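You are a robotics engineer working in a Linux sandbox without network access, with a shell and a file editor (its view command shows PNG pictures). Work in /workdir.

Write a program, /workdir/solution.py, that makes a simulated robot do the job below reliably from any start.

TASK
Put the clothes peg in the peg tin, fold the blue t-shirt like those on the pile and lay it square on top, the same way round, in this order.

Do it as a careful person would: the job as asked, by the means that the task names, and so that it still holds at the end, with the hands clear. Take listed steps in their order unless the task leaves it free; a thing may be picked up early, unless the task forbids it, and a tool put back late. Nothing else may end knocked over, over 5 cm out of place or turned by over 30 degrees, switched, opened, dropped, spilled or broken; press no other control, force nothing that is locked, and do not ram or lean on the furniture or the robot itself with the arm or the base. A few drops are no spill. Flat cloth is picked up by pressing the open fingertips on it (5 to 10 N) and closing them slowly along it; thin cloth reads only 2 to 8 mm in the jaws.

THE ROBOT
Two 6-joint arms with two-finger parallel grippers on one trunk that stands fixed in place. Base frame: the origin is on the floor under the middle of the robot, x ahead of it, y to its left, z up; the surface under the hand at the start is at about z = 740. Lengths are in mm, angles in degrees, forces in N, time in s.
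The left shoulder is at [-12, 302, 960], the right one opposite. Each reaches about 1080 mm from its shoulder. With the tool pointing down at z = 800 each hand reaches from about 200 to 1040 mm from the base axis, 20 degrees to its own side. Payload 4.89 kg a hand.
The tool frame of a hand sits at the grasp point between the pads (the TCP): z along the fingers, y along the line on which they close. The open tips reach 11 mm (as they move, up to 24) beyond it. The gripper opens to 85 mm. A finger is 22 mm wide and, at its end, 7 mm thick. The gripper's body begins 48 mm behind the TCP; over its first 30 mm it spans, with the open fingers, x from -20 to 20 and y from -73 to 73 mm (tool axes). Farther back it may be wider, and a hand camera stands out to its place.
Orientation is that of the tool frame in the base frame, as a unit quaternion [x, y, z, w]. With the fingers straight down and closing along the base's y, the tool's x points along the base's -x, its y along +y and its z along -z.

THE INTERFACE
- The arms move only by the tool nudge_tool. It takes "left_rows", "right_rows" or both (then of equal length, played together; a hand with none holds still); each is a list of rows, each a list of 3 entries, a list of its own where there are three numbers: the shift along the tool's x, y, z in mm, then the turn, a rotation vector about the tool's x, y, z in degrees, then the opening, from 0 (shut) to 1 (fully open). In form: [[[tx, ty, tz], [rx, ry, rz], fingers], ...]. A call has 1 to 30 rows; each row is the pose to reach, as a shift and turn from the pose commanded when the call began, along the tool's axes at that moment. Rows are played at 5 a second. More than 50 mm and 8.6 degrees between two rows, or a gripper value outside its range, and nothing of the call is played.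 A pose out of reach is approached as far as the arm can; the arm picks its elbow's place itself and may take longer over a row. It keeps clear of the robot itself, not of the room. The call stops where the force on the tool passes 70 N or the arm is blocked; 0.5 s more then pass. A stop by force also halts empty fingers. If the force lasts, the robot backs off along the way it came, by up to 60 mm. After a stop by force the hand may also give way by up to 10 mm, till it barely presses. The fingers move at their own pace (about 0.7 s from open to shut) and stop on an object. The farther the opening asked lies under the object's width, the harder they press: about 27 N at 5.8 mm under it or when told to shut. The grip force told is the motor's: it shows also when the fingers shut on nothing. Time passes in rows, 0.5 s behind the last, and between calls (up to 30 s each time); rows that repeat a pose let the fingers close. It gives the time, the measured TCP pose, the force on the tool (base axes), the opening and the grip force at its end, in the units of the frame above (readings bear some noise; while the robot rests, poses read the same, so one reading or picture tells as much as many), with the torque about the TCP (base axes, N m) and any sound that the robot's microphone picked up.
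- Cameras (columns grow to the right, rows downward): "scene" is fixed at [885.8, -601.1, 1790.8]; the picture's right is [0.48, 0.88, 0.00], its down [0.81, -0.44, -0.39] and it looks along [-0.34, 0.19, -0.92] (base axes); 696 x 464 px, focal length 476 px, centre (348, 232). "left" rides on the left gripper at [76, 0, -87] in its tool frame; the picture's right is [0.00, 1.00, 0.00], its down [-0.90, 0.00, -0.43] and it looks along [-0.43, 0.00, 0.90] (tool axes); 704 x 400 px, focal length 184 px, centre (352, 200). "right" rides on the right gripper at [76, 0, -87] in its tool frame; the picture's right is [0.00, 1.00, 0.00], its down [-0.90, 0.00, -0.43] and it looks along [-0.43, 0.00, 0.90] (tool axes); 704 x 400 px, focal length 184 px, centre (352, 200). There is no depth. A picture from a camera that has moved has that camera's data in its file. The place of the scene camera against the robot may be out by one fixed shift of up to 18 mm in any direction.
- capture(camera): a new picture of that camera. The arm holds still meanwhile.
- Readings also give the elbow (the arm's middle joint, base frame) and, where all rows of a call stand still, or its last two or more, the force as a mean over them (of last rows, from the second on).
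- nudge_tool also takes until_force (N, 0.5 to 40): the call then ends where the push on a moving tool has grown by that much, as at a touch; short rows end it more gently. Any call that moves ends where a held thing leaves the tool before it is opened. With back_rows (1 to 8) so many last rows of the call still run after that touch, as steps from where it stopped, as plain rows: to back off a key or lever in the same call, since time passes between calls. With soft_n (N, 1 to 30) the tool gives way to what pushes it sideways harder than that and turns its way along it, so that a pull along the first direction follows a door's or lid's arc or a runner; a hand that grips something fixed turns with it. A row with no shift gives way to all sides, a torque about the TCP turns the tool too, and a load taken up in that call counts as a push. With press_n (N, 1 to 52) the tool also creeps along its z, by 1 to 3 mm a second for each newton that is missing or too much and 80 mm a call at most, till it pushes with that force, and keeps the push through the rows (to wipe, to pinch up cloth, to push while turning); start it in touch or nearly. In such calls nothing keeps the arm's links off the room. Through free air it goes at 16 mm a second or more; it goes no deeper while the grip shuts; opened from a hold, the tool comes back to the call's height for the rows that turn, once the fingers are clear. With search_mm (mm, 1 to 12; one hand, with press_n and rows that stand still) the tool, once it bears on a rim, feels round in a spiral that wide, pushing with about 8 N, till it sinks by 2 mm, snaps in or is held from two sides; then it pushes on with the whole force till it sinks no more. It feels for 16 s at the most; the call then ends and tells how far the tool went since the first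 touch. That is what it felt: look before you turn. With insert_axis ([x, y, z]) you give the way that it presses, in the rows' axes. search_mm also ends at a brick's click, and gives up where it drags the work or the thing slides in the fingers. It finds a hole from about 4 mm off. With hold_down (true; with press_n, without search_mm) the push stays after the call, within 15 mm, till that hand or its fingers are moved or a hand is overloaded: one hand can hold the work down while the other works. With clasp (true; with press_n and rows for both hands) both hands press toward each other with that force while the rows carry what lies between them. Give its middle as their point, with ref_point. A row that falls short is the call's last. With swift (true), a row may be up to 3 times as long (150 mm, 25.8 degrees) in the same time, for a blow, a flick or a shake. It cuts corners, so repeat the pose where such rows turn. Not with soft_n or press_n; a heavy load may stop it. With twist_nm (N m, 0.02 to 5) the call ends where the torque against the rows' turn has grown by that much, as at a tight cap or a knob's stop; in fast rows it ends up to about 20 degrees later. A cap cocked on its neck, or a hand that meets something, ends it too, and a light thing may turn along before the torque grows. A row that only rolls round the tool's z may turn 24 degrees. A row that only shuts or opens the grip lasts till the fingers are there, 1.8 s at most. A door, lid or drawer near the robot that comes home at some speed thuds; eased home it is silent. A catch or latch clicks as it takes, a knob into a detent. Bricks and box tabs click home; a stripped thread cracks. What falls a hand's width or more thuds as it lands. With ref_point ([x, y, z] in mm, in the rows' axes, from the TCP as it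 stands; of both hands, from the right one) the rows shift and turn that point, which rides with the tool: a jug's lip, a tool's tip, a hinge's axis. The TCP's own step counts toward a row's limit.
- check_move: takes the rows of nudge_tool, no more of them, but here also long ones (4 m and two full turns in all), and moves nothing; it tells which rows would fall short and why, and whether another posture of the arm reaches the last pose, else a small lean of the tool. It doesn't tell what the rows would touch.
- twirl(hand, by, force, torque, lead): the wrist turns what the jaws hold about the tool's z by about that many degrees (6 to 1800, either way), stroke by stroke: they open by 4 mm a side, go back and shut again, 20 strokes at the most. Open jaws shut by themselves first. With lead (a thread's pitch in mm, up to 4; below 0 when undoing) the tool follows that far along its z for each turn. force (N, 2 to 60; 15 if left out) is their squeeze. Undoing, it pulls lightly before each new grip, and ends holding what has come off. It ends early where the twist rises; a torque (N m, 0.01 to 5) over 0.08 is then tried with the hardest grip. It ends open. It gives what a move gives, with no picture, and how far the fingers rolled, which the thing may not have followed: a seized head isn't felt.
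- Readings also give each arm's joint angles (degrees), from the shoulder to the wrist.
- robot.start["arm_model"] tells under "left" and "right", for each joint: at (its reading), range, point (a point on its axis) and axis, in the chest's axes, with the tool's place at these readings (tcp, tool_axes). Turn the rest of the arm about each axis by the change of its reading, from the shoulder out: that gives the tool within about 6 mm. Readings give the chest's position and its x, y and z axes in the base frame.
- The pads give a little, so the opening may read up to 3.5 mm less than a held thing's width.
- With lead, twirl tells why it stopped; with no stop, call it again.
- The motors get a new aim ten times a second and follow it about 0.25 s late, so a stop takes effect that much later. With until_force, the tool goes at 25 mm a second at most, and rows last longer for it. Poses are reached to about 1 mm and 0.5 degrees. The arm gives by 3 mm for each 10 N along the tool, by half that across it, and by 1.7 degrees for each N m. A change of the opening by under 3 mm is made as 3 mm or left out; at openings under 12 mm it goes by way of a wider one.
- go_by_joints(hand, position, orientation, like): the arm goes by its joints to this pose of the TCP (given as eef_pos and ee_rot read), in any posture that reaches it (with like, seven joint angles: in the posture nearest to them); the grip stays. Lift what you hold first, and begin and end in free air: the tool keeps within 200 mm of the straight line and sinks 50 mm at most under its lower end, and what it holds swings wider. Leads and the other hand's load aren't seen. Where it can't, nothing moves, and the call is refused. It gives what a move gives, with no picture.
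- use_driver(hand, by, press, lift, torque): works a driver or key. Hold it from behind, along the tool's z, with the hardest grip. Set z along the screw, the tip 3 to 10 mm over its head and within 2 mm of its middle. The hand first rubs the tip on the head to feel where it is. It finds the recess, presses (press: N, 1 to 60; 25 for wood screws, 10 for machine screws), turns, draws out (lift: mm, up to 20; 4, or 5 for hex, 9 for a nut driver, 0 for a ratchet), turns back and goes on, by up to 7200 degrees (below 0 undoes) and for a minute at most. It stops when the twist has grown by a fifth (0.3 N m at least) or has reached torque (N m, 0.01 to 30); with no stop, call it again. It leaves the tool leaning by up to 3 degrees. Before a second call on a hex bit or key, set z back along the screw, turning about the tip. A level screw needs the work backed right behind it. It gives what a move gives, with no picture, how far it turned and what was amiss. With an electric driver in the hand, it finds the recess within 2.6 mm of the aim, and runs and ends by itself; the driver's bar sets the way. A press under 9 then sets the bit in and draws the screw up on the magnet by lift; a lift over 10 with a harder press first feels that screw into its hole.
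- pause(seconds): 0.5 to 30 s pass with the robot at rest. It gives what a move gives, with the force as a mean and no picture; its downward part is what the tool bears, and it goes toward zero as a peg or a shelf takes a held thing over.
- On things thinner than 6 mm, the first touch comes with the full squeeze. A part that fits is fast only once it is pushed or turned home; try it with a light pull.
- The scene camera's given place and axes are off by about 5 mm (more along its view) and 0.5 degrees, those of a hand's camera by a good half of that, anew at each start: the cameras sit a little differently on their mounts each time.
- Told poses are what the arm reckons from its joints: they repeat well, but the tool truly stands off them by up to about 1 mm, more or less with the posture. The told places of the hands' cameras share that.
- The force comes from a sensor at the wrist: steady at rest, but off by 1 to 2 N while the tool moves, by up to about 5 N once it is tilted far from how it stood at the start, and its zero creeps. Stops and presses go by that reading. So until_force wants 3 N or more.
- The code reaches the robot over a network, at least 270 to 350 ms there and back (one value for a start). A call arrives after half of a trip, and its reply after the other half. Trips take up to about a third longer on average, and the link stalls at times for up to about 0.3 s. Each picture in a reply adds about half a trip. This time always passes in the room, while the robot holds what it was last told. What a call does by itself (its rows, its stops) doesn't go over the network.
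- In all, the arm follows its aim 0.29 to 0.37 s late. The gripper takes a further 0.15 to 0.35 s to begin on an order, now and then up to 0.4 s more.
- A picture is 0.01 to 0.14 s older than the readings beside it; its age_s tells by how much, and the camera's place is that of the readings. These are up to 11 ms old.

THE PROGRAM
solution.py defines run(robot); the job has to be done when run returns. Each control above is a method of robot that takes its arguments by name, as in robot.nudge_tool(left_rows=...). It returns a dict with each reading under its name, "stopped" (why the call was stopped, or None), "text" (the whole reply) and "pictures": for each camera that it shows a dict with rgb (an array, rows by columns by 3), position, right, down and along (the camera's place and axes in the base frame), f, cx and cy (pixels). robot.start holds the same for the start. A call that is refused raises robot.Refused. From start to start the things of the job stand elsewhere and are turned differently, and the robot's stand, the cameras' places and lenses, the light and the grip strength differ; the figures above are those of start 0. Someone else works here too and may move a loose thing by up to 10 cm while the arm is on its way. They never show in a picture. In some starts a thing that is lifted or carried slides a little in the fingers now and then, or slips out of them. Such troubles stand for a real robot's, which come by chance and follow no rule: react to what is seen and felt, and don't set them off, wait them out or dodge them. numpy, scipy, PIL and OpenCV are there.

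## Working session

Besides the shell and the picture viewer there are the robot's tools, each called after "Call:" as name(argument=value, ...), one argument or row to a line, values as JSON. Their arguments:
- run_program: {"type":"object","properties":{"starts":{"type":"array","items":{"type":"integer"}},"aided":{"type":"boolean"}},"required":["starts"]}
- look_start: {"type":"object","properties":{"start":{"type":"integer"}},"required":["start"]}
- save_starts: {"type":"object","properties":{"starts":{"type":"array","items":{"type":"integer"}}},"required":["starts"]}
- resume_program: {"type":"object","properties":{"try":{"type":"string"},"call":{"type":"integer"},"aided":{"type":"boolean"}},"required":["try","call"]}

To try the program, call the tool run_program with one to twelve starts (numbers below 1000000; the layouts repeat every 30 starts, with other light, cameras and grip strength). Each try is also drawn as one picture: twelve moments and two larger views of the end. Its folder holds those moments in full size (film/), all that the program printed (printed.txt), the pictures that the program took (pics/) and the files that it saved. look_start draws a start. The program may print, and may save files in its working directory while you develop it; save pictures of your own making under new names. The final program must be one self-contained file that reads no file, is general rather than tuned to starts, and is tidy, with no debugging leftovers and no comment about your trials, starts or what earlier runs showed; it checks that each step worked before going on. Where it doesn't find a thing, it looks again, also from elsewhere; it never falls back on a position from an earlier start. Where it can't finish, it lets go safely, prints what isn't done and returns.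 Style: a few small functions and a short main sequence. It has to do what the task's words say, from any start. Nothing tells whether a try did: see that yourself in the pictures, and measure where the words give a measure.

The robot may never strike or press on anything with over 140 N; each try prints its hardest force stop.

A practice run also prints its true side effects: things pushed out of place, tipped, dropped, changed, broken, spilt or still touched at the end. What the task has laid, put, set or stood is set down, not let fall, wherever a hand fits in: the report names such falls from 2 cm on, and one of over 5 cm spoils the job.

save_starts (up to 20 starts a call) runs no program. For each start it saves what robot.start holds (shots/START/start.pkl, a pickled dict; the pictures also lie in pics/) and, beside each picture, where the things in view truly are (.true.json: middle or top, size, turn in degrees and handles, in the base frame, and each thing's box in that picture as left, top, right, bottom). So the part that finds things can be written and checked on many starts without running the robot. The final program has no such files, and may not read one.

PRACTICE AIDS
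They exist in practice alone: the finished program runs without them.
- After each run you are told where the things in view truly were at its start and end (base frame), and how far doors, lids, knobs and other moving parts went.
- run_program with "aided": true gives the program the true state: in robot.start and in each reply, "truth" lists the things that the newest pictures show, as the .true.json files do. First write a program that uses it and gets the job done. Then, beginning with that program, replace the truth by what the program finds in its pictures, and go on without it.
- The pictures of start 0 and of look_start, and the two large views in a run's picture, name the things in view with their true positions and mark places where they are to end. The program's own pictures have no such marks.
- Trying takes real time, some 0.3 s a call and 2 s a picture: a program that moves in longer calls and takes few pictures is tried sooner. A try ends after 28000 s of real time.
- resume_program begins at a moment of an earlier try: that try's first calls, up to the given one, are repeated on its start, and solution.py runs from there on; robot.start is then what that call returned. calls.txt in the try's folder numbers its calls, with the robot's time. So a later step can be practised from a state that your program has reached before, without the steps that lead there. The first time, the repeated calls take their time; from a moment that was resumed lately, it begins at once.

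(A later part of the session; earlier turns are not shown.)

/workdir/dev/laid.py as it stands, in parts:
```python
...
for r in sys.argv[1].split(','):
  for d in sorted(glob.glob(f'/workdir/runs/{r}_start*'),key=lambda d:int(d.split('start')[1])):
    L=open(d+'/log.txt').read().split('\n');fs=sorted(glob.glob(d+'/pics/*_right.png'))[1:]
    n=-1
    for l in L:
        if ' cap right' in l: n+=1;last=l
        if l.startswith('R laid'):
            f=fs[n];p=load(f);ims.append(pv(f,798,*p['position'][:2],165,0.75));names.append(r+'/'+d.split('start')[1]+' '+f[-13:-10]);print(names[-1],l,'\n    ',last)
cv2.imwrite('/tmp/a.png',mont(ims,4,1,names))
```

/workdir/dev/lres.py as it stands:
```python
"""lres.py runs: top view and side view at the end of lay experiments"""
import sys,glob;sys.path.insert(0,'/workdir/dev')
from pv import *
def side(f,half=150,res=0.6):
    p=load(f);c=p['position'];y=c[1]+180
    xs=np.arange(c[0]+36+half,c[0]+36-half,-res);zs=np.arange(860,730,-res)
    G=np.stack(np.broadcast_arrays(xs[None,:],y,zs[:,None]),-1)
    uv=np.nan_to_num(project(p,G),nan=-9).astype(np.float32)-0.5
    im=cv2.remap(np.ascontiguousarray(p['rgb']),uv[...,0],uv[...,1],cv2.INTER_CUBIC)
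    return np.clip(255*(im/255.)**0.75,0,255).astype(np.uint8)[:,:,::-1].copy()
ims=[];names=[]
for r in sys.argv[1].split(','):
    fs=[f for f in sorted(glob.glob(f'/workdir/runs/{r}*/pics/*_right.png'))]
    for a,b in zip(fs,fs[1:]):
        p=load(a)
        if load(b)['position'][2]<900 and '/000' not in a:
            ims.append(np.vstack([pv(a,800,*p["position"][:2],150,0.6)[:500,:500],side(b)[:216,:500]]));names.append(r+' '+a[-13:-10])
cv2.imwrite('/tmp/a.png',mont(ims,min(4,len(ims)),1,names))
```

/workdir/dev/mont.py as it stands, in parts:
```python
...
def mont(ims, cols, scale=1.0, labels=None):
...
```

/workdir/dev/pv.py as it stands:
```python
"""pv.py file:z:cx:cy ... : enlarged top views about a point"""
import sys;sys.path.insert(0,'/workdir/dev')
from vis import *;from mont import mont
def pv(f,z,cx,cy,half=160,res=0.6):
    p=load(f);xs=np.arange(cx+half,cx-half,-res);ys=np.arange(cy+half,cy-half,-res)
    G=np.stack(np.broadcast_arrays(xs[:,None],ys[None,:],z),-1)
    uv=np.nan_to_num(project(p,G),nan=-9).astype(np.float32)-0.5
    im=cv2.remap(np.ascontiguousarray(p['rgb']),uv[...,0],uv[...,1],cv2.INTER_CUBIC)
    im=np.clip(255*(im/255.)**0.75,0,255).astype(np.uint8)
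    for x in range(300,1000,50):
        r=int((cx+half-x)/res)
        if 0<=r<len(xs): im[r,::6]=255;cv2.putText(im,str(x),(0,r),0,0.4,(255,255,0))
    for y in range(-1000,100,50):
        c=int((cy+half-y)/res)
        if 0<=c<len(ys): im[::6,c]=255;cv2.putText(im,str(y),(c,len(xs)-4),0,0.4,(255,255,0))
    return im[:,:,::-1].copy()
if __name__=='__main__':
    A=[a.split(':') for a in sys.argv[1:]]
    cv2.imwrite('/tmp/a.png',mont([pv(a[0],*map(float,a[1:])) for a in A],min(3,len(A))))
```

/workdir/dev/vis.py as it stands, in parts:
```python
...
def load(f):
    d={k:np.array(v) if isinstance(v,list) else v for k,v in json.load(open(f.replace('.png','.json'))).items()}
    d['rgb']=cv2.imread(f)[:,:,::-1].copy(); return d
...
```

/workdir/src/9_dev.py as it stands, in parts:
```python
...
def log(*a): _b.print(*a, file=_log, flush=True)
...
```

View /tmp/a.png

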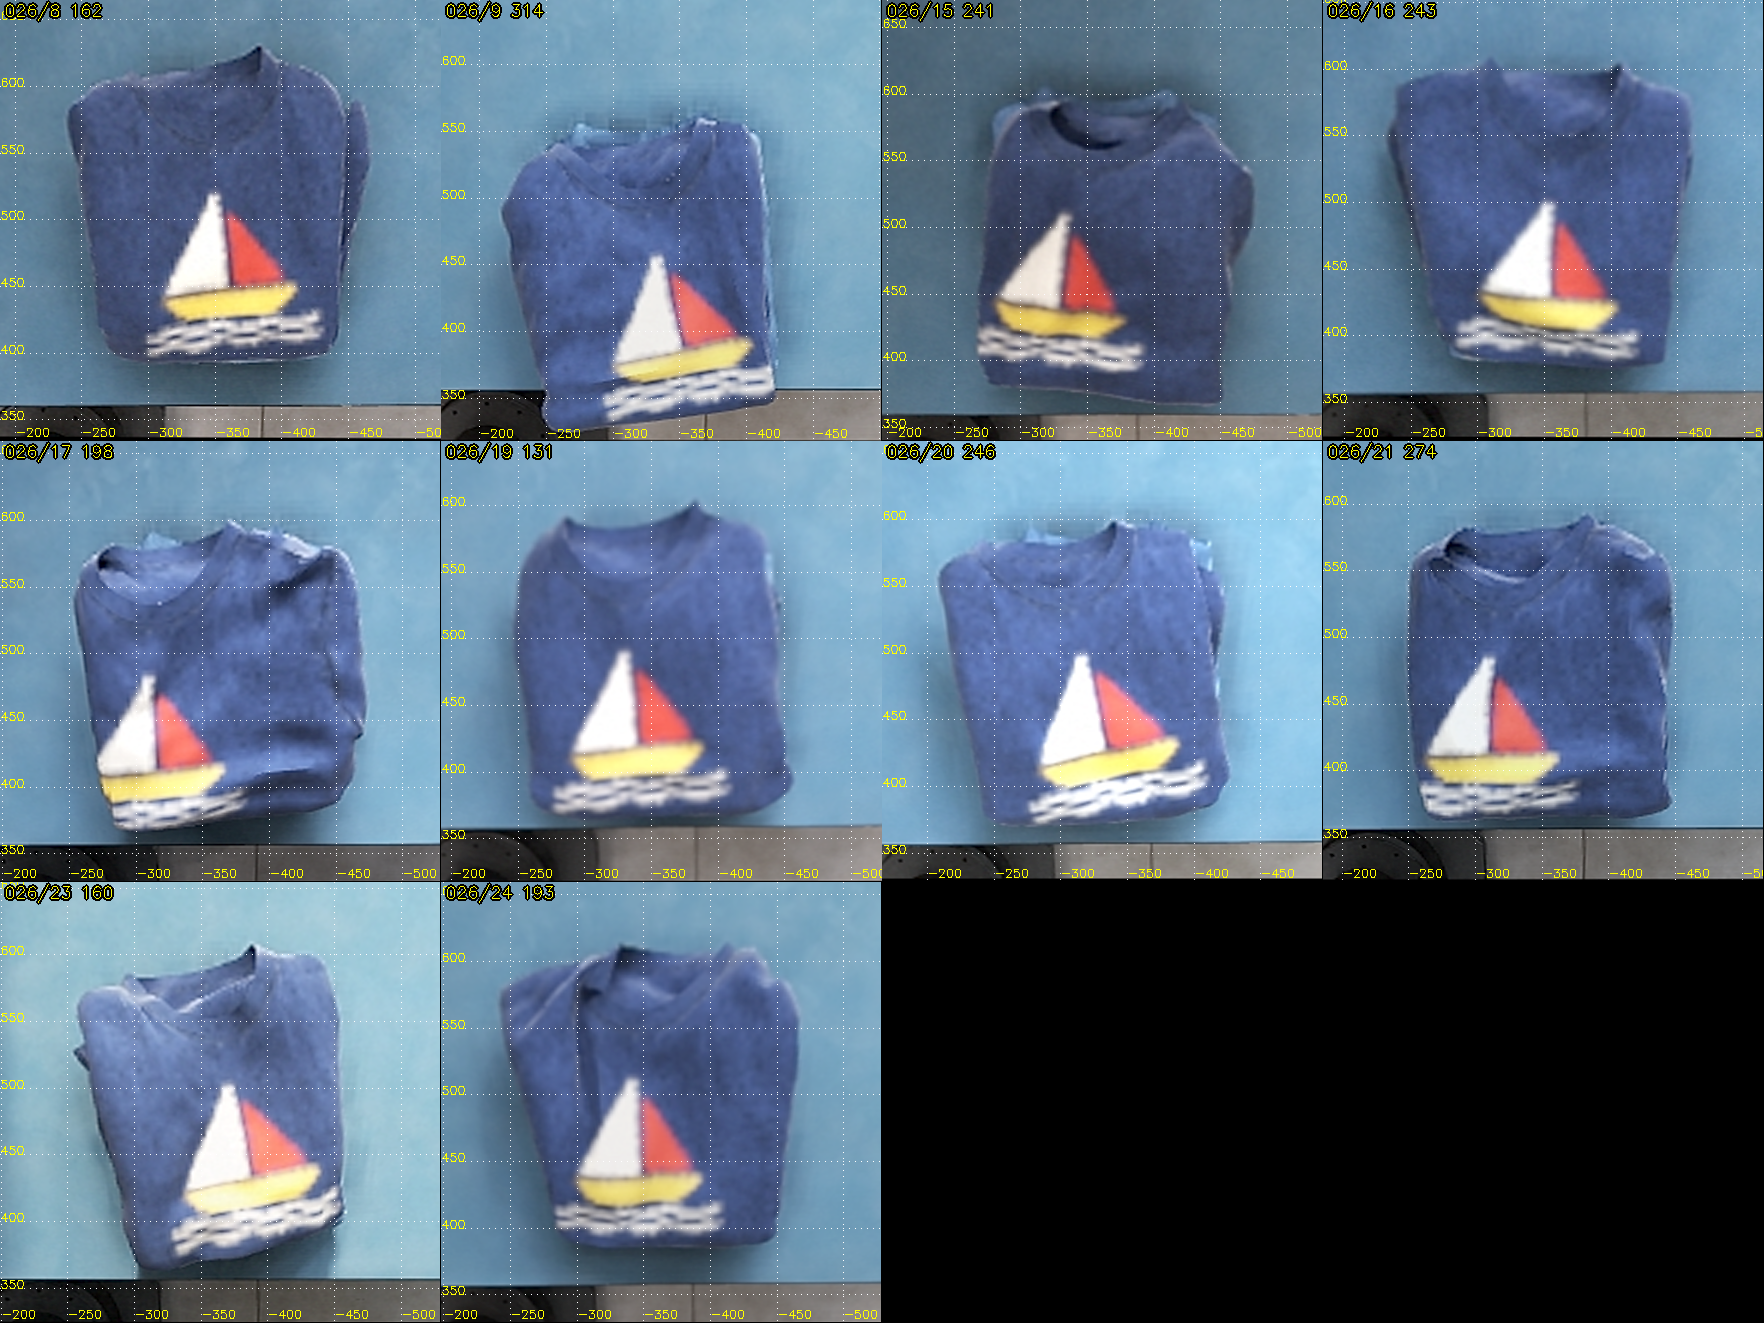

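```bash
cd /workdir; for r in 018 019 020 021 022 023 024 025; do echo "=== $r"; sed -n '/^    else: _run(robot)/,$p' runs/${r}_start10/solution.py | grep -v '^$' | tail -n +2 | cut -c1-200 | tail -22; done 2>/dev/null | head -150; python3 dev/lres.py 018,019,020,021,022,023,024
```

```text
=== 018
    end = pile + up * (size / 2 - 36)
    edge = pile - up * size / 2
    hung, before = start + 130 * down, edge - 15 * up
    carry(arms, [(*(start + 15 * down), TABLE + 90, angle - turn), (*hung, TABLE + 290, angle - turn),
                 (*((hung + before) / 2), top + 240, angle - turn / 2), (*before, top + 240, angle)], width, step=28)
    arms.look('left');arms.robot.capture('scene')
    carry(arms, [(*before, top + 195, angle), (*(end - 50 * up), top + 48, angle), (*end, top + 14, angle)],
          width, step=np.array([20, 22, 15]))
    let_go(arms, opening=0.2, wipe=40 * up)
def entry(arms):
    global FOLDED_LENGTH, HEM_WIDTH, FOLDED_WIDTH
    FOLDED_LENGTH=216;HEM_WIDTH=176
    down = fold_second_side(arms, Shirt(search(arms, find_shirt, "shirt")))
    FOLDED_WIDTH=186
    down = fold_in_half(arms, down)
    home, up = measure_pile(arms, search(arms, find_pile, "pile")[0])
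    pile = np.array([min(home[0], 495), -360])
    slide_pile(arms, home, pile, up)
    pile, turned = measure_pile(arms, pile)
    lay_by_collar(arms, down, pile, turned)
    check_on_pile(arms, pile, turned)
    side_view(arms, pile)
=== 019
    return down, size
def entry(arms):
    global HEM_WIDTH
    HEM_WIDTH=172
    down = fold_second_side(arms, Shirt(search(arms, find_shirt, "shirt")))
    down = fold_collar(arms, down)
    down, size = pinch_fold(arms, down, wrap(180 - heading(down)))
    start, angle = (arms.pose("left") + arms.pose("right")) / 2, heading(arms.line())
    angle = 90 + wrap(angle - 90)
    carry(arms, [(*start[:2], start[2] + 8, angle), (655, -220, start[2] + 8, 90), (645, -220, start[2] + 4, 90)], length(arms.line()), step=15)
    let_go(arms)
    home, up = measure_pile(arms, search(arms, find_pile, "pile")[0])
    pile = np.array([min(home[0], 495), -220])
    slide_pile(arms, home, pile, up)
    pile, up = measure_pile(arms, pile)
    down, size = pinch_fold(arms, along(180))
    start, angle = (arms.pose("left") + arms.pose("right")) / 2, heading(up) + 90
    edge = pile - up * size / 2;top = TABLE + PILE_HEIGHT + 24
    carry(arms, [(*(start[:2] - 15 * up), top + 30, angle), (*(pile + 50 * up), top + 75, angle), (*(edge + 70 * up), top + 40, angle), (*(edge + 12 * up), top + 10, angle)], length(arms.line()), step
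    let_go(arms)
    check_on_pile(arms, pile, up)
    side_view(arms, pile)
=== 020
def entry(arms):
    global FOLDED_LENGTH, HEM_WIDTH
    HEM_WIDTH=172
    down = fold_second_side(arms, Shirt(search(arms, find_shirt, "shirt")))
    FOLDED_LENGTH=208
    down = fold_in_half(arms, down)
    home, up = measure_pile(arms, search(arms, find_pile, "pile")[0])
    pile = np.array([min(home[0], 495), -350])
    slide_pile(arms, home, pile, up)
    pile, turned = measure_pile(arms, pile)
    report('pile', pile, heading(turned))
    overview(arms)
=== 021
    angle = heading(up) + 90
    mask = find_shirt(overview(arms), TABLE + 16)
    down, top, size, edges = outline(mask, down)
    report("packet", size, np.ptp(edges, axis=1)[::4], heading(down))
    pinch(arms, dict(zip(HANDS, end_spots(GRID[mask], down, inset))), opening=opening, ground=TABLE + 5, turn=wrap(heading(-up) - heading(-down)))
    start, width = (arms.pose("left") + arms.pose("right"))[:2] / 2, length(arms.line()) + wider
    turn = wrap(angle - heading(arms.line()))
    top = TABLE + PILE_HEIGHT + 24
    edge = pile - up * FOLDED_LENGTH / 2
    hung, beyond = start - 150 * down, edge + 255 * up
    carry(arms, [(*(start - 25 * down), TABLE + 90, angle - turn), (*hung, TABLE + 280, angle - turn),
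                 (*((hung + beyond) / 2), top + 255, angle - turn / 2), (*beyond, top + 255, angle)], width, step=28)
    return angle, width, top, edge
def entry(arms):
    pile, up = np.array([486., -356]), along(4)
    angle, width, top, edge = hang(arms, along(-95), pile, up)
    carry2(arms, [(*(edge + 255 * up), top + 165, angle, 0), (*(edge + 55 * up), top + 38, angle, 0), (*(edge + 15 * up), top + 14, angle, 0)],
          width, step=np.array([20, 22, 15]))
    arms.robot.capture('scene')
    let_go(arms, opening=0.2, wipes={h: -35 * up for h in HANDS})
    check_on_pile(arms, pile, up)
    side_view(arms, pile)
=== 022
        arms.move({"right": [(*spot, TABLE + 120, heading(up), 0, 0), (*spot, TABLE + 74, heading(up), 0, 0)]}, step=np.array([45, 15]), opening=0.5)
        arms.move({"right": [(*spot, TABLE + 120, heading(up), 0, 0)]}, step=20)
def entry(arms):
    pile, up = np.array([486., -356]), along(4)
    angle, width, top, edge = hang(arms, along(-95), pile, up, inset=3, opening=0.4, wider=10)
    carry2(arms, [(*(edge + 255 * up), top + 165, angle, 0), (*(edge + 60 * up), top + 38, angle, 0), (*(edge + 22 * up), top + 14, angle, 0)],
          width, step=np.array([20, 22, 15]))
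    let_go(arms, opening=0.2, wipes={h: -40 * up for h in HANDS})
    check_on_pile(arms, pile, up)
    side_view(arms, pile)
    pat(arms, pile, up)
    check_on_pile(arms, pile, up)
    side_view(arms, pile)
    arms.move({"right": [OVERVIEW]})
    pinch(arms, {h: edge + 8 * up + SIDE[h] * 62 * left_of(up) for h in HANDS}, ground=TABLE + PILE_HEIGHT + 5)
    width = length(arms.line()) + 6
    carry(arms, [(*(edge + 30 * up), top + 60, angle), (*(edge + 200 * up), top + 245, angle), (*(edge + 255 * up), top + 245, angle)], width, step=25)
    carry2(arms, [(*(edge + 255 * up), top + 165, angle, 0), (*(edge + 60 * up), top + 38, angle, 0), (*(edge + 22 * up), top + 14, angle, 0)],
          width, step=np.array([20, 22, 15]))
    let_go(arms, opening=0.2, wipes={h: -40 * up for h in HANDS})
    check_on_pile(arms, pile, up)
    side_view(arms, pile)
=== 023
    angle = heading(up) + 90
    mask = find_shirt(overview(arms), TABLE + 16)
    down, top, size, edges = outline(mask, down)
    report("packet", size, np.ptp(edges, axis=1)[::4], heading(down))
    pinch(arms, dict(zip(HANDS, end_spots2(GRID[mask], down, inset, margin))), opening=opening, ground=TABLE + 5, turn=wrap(heading(-up) - heading(-down)))
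    start, width = (arms.pose("left") + arms.pose("right"))[:2] / 2, length(arms.line()) + wider
    turn = wrap(angle - heading(arms.line()))
    top = TABLE + PILE_HEIGHT + 24
    edge = pile - up * FOLDED_LENGTH / 2
    hung, beyond = start - 150 * down, edge + 255 * up
    carry(arms, [(*(start - 25 * down), TABLE + 90, angle - turn), (*hung, TABLE + 280, angle - turn),
                 (*((hung + beyond) / 2), top + 255, angle - turn / 2), (*beyond, top + 255, angle)], width, step=28)
    return angle, width, top, edge
def entry(arms):
    pile, up = np.array([486., -356]), along(4)
    angle, width, top, edge = hang(arms, along(-95), pile, up, inset=8, opening=0.45, wider=2, margin=40)
    arms.robot.capture('scene')
    carry2(arms, [(*(edge + 255 * up), top + 165, angle, 0), (*(edge + 60 * up), top + 38, angle, 0), (*(edge + 22 * up), top + 14, angle, 0)],
          width, step=np.array([20, 22, 15]))
    let_go(arms, opening=0.2, wipes={h: -40 * up for h in HANDS})
    check_on_pile(arms, pile, up)
    side_view(arms, pile)
=== 024
    down, top, size, edges = outline(mask, down)
    report("packet", size, np.ptp(edges, axis=1)[::4], heading(down))
    pinch(arms, dict(zip(HANDS, end_spots2(GRID[mask], down, inset, margin))), opening=opening, ground=TABLE + 5, turn=wrap(heading(-up) - heading(-down)))
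    start, width = (arms.pose("left") + arms.pose("right"))[:2] / 2, length(arms.line()) + wider
    turn = wrap(angle - heading(arms.line()))
    top = TABLE + PILE_HEIGHT + 24
    edge = pile - up * FOLDED_LENGTH / 2
    hung, beyond = start - 150 * down, edge + 255 * up
    carry2(arms, [(*(start - 25 * down), TABLE + 90, angle - turn, 0), (*hung, TABLE + 280, angle - turn, 0),
                 (*((hung + beyond) / 2), top + 255, angle - turn / 2, 0), (*beyond, top + 255, angle, 0)], width, step=28)
    return angle, width, top, edge
def entry(arms):
    global LEAN
    LEAN=36
    pile, up = np.array([486., -356]), along(4)
    angle, width, top, edge = hang(arms, along(-95), pile, up, inset=10, opening=0.5, wider=0, margin=22)
    arms.robot.capture('scene')
    carry2(arms, [(*(edge + 255 * up), top + 165, angle, 0), (*(edge + 60 * up), top + 38, angle, 0), (*(edge + 22 * up), top + 14, angle, 0)],
          width, step=np.array([20, 22, 15]))
    let_go(arms, opening=0.2, wipes={h: -40 * up for h in HANDS})
    check_on_pile(arms, pile, up)
```

View /tmp/a.png

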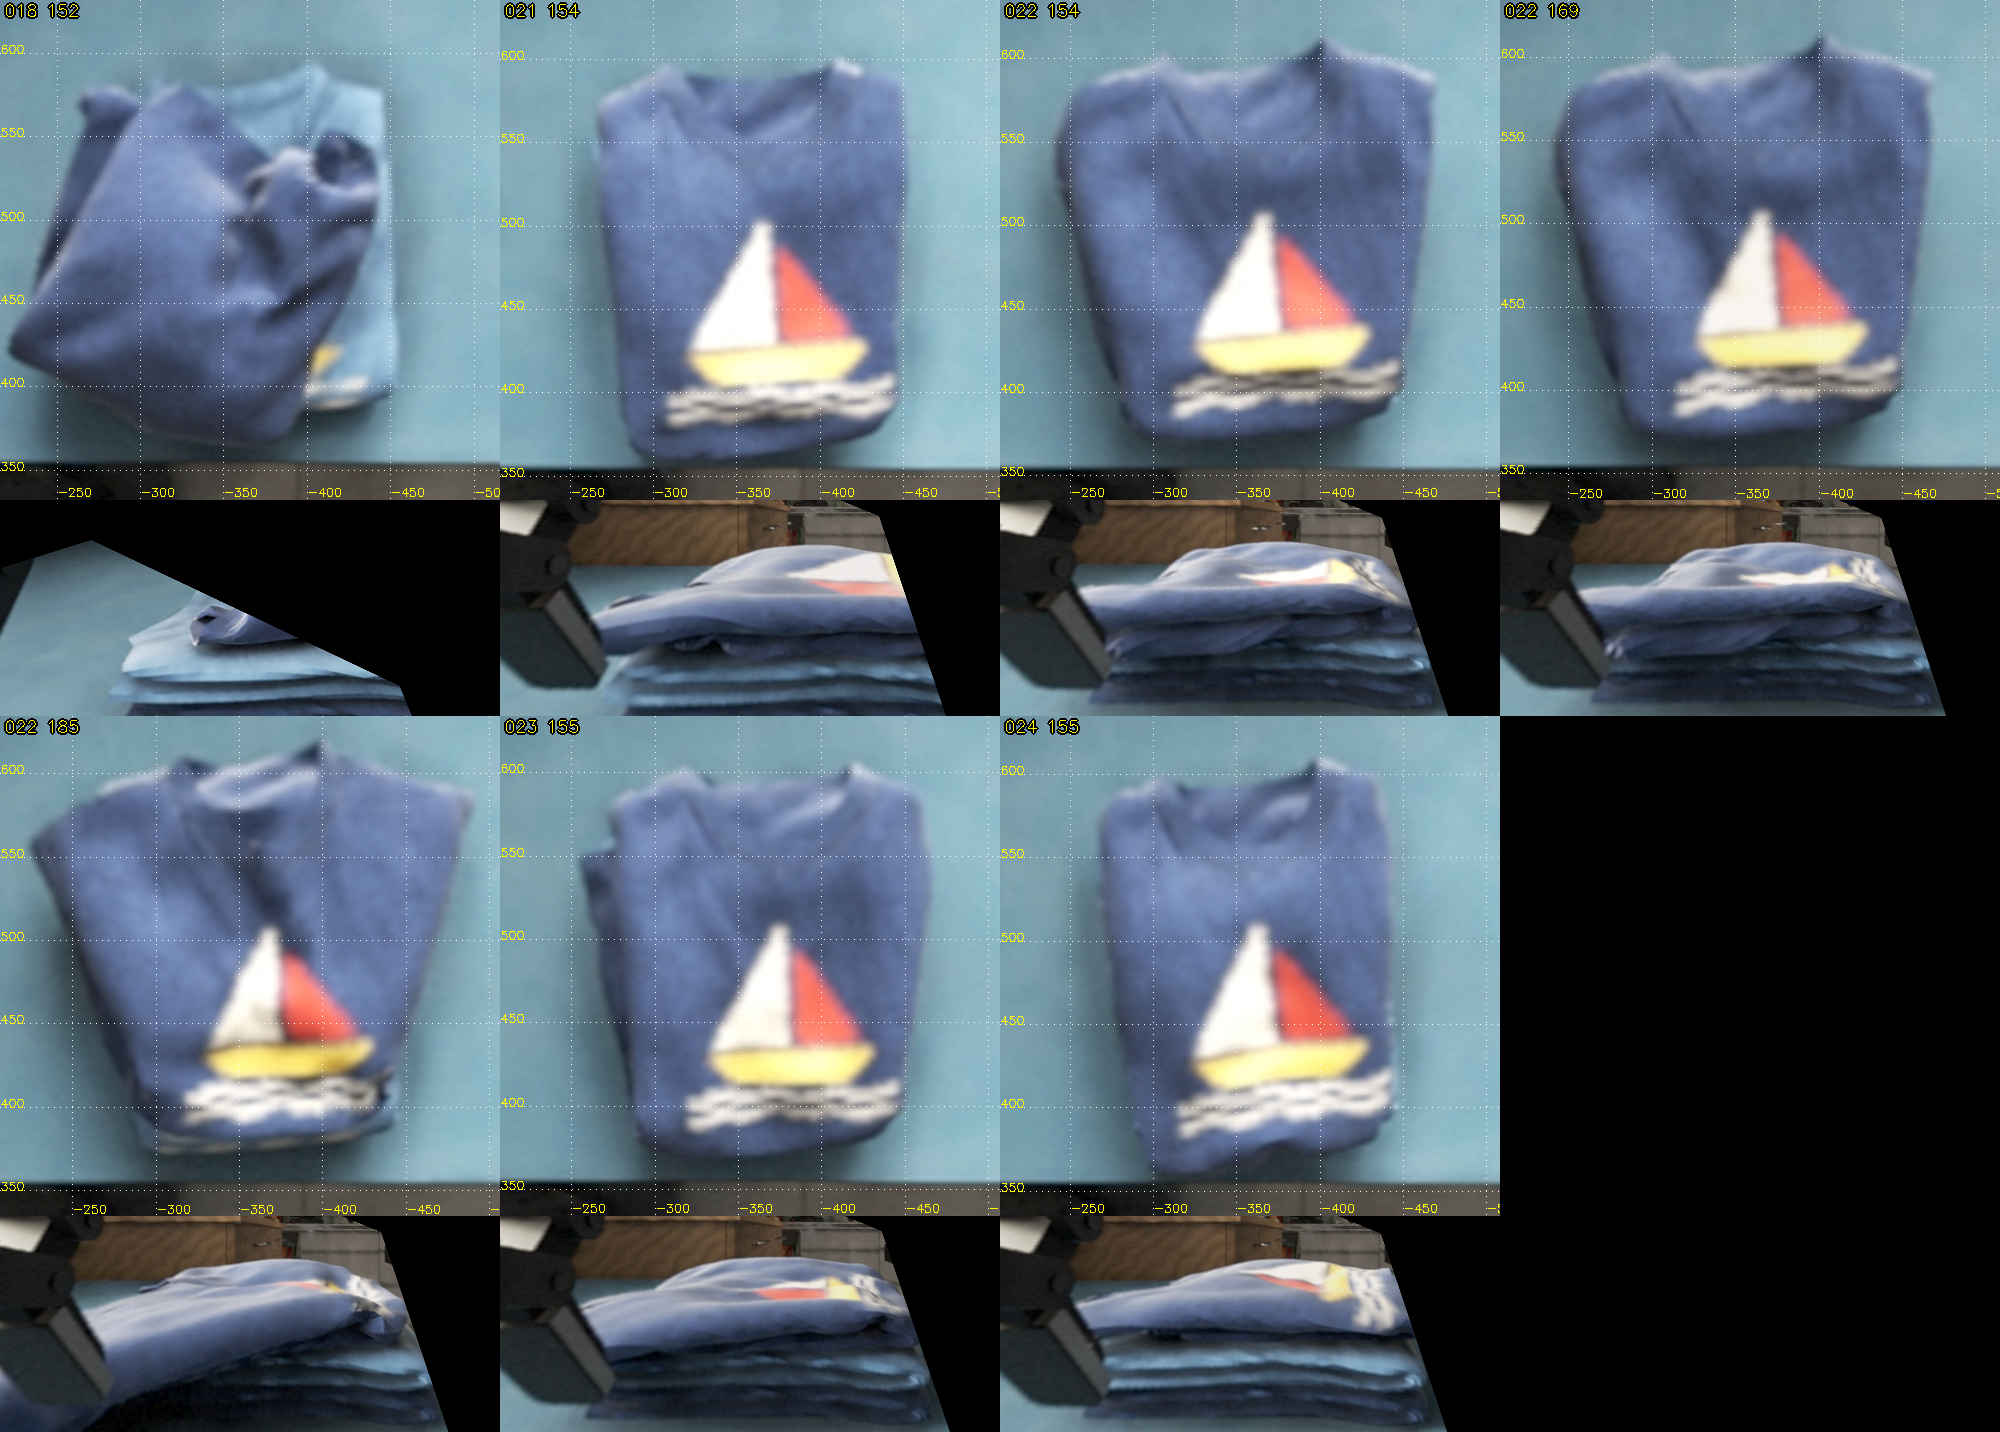

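```bash
cd /workdir; for d in 021_start10 022_start10 023_start10 024_start10 025_start10; do echo "== $d"; grep -E "pinch<hang|carry.*<(hang|entry)|pinch<pinch_packet|carry<lay_on" runs/$d/log.txt | sed -E 's/\[[0-9]+ t=[0-9]+\] //; s/ F\[[^]]*\]//g' | cut -c1-150 | sed -n 2,4p; done; for s in 8 9 15 16 17 19 20 21 23 24; do echo "== $s"; grep -B3 "carry<lay_on" runs/026_start$s/log.txt | grep -E "pinch<|carry<lay" | sed -E 's/\[[0-9]+ t=[0-9]+\] //; s/ F\[[^]]*\]//g' | cut -c1-150 | sed -n '2,$p' | head -4; done
```

```text
== 021_start10
#4 pinch<hang l [567, -189, 772, -8, -11, 2] g4.5/24 r [442, -176, 772, -8, 22, -3] g3.5/24 gap34/102 
#5 carry<hang l [627, -281, 1057, 92, 1, -21] g3.8/24 r [635, -409, 1059, 92, -2, 21] g3.2/24 gap54/179 
#6 carry2<entry l [385, -298, 821, 92, 2, -21] g3.8/24 r [394, -428, 820, 92, -2, 21] g3.2/24 gap57/179 
== 022_start10
#4 pinch<hang l [568, -192, 772, -7, -12, 2] g3.2/24 r [441, -180, 773, -7, 22, -3] g2.9/24 gap36/103 
#5 carry<hang l [625, -278, 1057, 92, 1, -20] g2.9/24 r [636, -415, 1058, 92, -2, 20] g2.6/23 gap60/182 
#6 carry2<entry l [392, -293, 820, 91, 2, -20] g2.9/24 r [401, -431, 821, 92, -1, 20] g2.6/24 gap61/175 
== 023_start10
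#4 pinch<hang l [550, -186, 774, -7, -22, 3] g4.5/24 r [462, -180, 774, -7, 34, -4] g7.0/4 gap38/106 
#5 carry<hang l [625, -303, 1058, 91, 2, -26] g3.8/24 r [633, -391, 1058, 91, -2, 26] g3.2/23 gap33/176 
#7 carry2<entry l [394, -317, 820, 89, 2, -26] g3.8/24 r [399, -408, 821, 90, -2, 26] g3.2/24 gap38/165 
== 024_start10
#4 pinch<hang l [568, -185, 774, -7, -12, 2] g6.4/20 r [443, -174, 773, -7, 22, -3] g6.1/11 gap35/102 
#5 carry2<hang l [623, -282, 1058, 92, 3, -36] g5.1/17 r [632, -408, 1059, 92, -3, 36] g3.5/24 gap83/133 
#7 carry2<entry l [392, -300, 822, 92, 2, -36] g5.1/17 r [402, -426, 820, 92, -2, 36] g3.5/24 gap83/136 
== 025_start10
#27 pinch<pinch_packet l [603, -164, 773, -1, -17, 0] g5.8/17 r [474, -162, 773, -1, 17, 0] g7.0/21 gap40/87 
#28 carry<lay_on_pile l [619, -233, 1047, 95, 2, -30] g3.8/24 r [628, -364, 1048, 95, -2, 30] g6.1/19 gap87/134 
#29 carry<lay_on_pile l [393, -249, 821, 95, 2, -30] g3.8/23 r [403, -382, 821, 95, -3, 30] g6.4/18 gap89/142 
== 8
#120 pinch<pinch_packet l [578, -202, 774, -2, -10, 0] g4.0/27 r [437, -197, 772, -2, 17, -1] g4.3/26 gap39/105 
#121 carry<lay_on_pile l [637, -279, 1048, 90, 5, -19] g3.7/27 r [637, -425, 1046, 90, 0, 20] g3.7/27 gap66/181 
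#122 carry<lay_on_pile l [414, -279, 821, 90, 0, -19] g3.1/27 r [415, -424, 820, 90, 0, 20] g3.7/27 gap66/157 
== 9
#257 pinch<pinch_packet l [592, -186, 774, 2, -17, -1] g8.0/35 r [458, -192, 772, 3, 10, 1] g6.8/21 gap34/94 
#258 carry<lay_on_pile l [616, -264, 1048, 92, 1, -20] g6.8/30 r [621, -400, 1049, 92, -1, 13] g6.5/20 gap47/175 
#259 carry<lay_on_pile l [395, -270, 824, 92, 1, -20] g7.2/31 r [399, -407, 820, 92, 0, 13] g6.5/20 gap48/167 
== 15
#190 pinch<pinch_packet l [422, -24, 771, 0, 25, 0] g6.1/28 r [570, -25, 775, 0, 0, 0] g7.2/26 gap36/19 
#191 carry<lay_on_pile l [641, -288, 1047, -90, 0, -28] g4.9/45 r [642, -438, 1047, -90, 0, 8] g6.7/25 gap57/145 
#192 carry<lay_on_pile l [420, -283, 820, -91, 0, -28] g4.9/44 r [419, -434, 821, -91, 0, 8] g6.7/25 gap59/128 
== 16
#192 pinch<pinch_packet l [588, -201, 773, 0, -10, 0] g3.5/8 r [447, -203, 772, 0, 17, 0] g6.7/13 gap38/102 
#193 carry<lay_on_pile l [620, -272, 1048, 92, 3, -16] g2.9/6 r [624, -416, 1049, 91, -1, 20] g4.9/22 gap58/192 
#194 carry<lay_on_pile l [398, -280, 820, 92, 0, -16] g2.9/6 r [403, -425, 820, 92, -1, 20] g4.9/22 gap59/176 
== 17
#153 pinch<pinch_packet l [417, -26, 770, 1, 10, 0] g4.8/43 r [573, -22, 773, -18, -9, 3] g3.2/42 gap44/16 
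#154 carry<lay_on_pile l [625, -276, 1046, -86, 2, -20] g4.4/43 r [633, -435, 1049, -107, -1, 17] g2.8/43 gap81/179 
#155 carry<lay_on_pile l [402, -288, 822, -86, 1, -20] g4.4/43 r [412, -448, 821, -106, -1, 17] g2.8/43 gap81/168 
== 19
#94 pinch<pinch_packet l [417, -31, 773, 2, 25, 1] g7.3/25 r [573, -26, 772, 2, 0, 0] g4.8/42 gap43/19 
#95 carry<lay_on_pile l [620, -275, 1045, -88, 1, -28] g5.9/22 r [625, -434, 1048, -87, 0, 8] g4.0/42 gap66/150 
#96 carry<lay_on_pile l [395, -283, 821, -87, 1, -28] g6.4/22 r [401, -441, 821, -87, -1, 8] g4.0/42 gap64/147 
== 20
#196 pinch<pinch_packet l [576, -192, 775, -3, -10, 0] g7.6/17 r [432, -180, 772, -3, 17, 0] g7.2/12 gap43/99 
#197 carry<lay_on_pile l [626, -250, 1048, 94, 1, -19] g5.1/26 r [637, -397, 1049, 95, -2, 25] g6.5/9 gap72/169 
#198 carry<lay_on_pile l [404, -264, 822, 94, 1, -19] g5.1/27 r [414, -411, 820, 94, -1, 25] g6.5/9 gap73/162 
== 21
#221 pinch<pinch_packet l [417, -27, 769, 0, 10, 0] g6.5/26 r [572, -23, 773, 0, -10, 0] g6.8/29 gap41/12 
#222 carry<lay_on_pile l [618, -266, 1046, -89, 3, -16] g6.1/25 r [624, -426, 1046, -89, 0, 13] g6.1/26 gap62/189 
#223 carry<lay_on_pile l [396, -274, 821, -89, 1, -17] g6.1/24 r [400, -431, 821, -90, 0, 13] g6.1/26 gap59/175 
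== 23
#119 pinch<pinch_packet l [576, -207, 774, 1, -17, 0] g7.3/10 r [445, -210, 770, 1, 17, 0] g4.0/27 gap44/108 
#120 carry<lay_on_pile l [613, -276, 1047, 98, 3, -25] g5.0/27 r [634, -409, 1047, 98, -4, 25] g3.3/27 gap73/169 
#121 carry<lay_on_pile l [394, -309, 822, 97, 4, -25] g5.0/26 r [413, -441, 821, 97, -4, 25] g3.3/27 gap74/171 
== 24
#149 pinch<pinch_packet l [426, -34, 772, 0, 10, 0] g2.4/24 r [561, -32, 772, 0, -17, 0] g6.4/13 gap34/23 
#150 carry<lay_on_pile l [625, -287, 1046, -86, 2, -23] g2.4/23 r [636, -423, 1047, -86, -2, 30] g4.4/23 gap84/170 
#151 carry<lay_on_pile l [403, -301, 821, -86, 2, -23] g2.4/23 r [414, -440, 822, -86, -2, 29] g4.8/22 gap85/164 
```

```bash
cd /workdir; cat dev/pv.py | head -40; cat > dev/at.py <<'E'
"""at.py RUN key[,key..] [starts] [last]: the picture before each report line with that key"""
import sys,glob,re;sys.path.insert(0,'/workdir/dev')
from pv import *
def events(d):
    L=open(d+'/log.txt').read().split('\n');fs=sorted(glob.glob(d+'/pics/*_right.png'))[1:]
    n=-1;last=None;out=[]
    for l in L:
        if ' cap right' in l: n+=1;last=l
        if l.startswith(('R ','PRINT')): out.append((l,fs[n] if 0<=n<len(fs) else None,last))
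    return out
def dirs(runs,starts=None):
    return [d for r in runs.split(',') for d in sorted(glob.glob(f'/workdir/runs/{r}_start*'),key=lambda d:int(d.split('start')[1])) if not starts or d.split('start')[1] in starts.split(',')]
if __name__=='__main__':
    ims=[];names=[];keys=sys.argv[2].split(',')
    for d in dirs(sys.argv[1],sys.argv[3] if len(sys.argv)>3 and sys.argv[3]!='-' else None):
        ev=events(d)
        if len(sys.argv)>4:
            k=[i for i,e in enumerate(ev) if e[0].startswith('R '+sys.argv[4])]
            if not k: continue
            ev=[[e for e in ev[:k[0]+1] if e[0].startswith('R '+key)][-1] for key in keys]
        for l,f,cap in ev:
            if any(l.startswith('R '+k) for k in keys):
                p=load(f)
                ims.append(pv(f,746,590,-250,280,1.45) if p['position'][2]>1280 else cv2.resize(pv(f,798,*p['position'][:2],165,0.75),(387,387)))
                ims[-1]=cv2.resize(ims[-1],(386,386));names.append(d.split('start')[1]+' '+f[-13:-10]+' '+re.sub(r'\.0\b','',l[2:])[:34])
    cv2.imwrite('/tmp/a.png',mont(ims,len(keys) if len(keys)>3 else 5 if len(keys)==1 else 4 if len(keys)==2 else 6,1,names))
E
python3 dev/at.py 026 state,first,strip,packet,laid 15,17,19,21,24 laid
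```

```text
"""pv.py file:z:cx:cy ... : enlarged top views about a point"""
import sys;sys.path.insert(0,'/workdir/dev')
from vis import *;from mont import mont
def pv(f,z,cx,cy,half=160,res=0.6):
    p=load(f);xs=np.arange(cx+half,cx-half,-res);ys=np.arange(cy+half,cy-half,-res)
    G=np.stack(np.broadcast_arrays(xs[:,None],ys[None,:],z),-1)
    uv=np.nan_to_num(project(p,G),nan=-9).astype(np.float32)-0.5
    im=cv2.remap(np.ascontiguousarray(p['rgb']),uv[...,0],uv[...,1],cv2.INTER_CUBIC)
    im=np.clip(255*(im/255.)**0.75,0,255).astype(np.uint8)
    for x in range(300,1000,50):
        r=int((cx+half-x)/res)
        if 0<=r<len(xs): im[r,::6]=255;cv2.putText(im,str(x),(0,r),0,0.4,(255,255,0))
    for y in range(-1000,100,50):
        c=int((cy+half-y)/res)
        if 0<=c<len(ys): im[::6,c]=255;cv2.putText(im,str(y),(c,len(xs)-4),0,0.4,(255,255,0))
    return im[:,:,::-1].copy()
if __name__=='__main__':
    A=[a.split(':') for a in sys.argv[1:]]
    cv2.imwrite('/tmp/a.png',mont([pv(a[0],*map(float,a[1:])) for a in A],min(3,len(A))))
```

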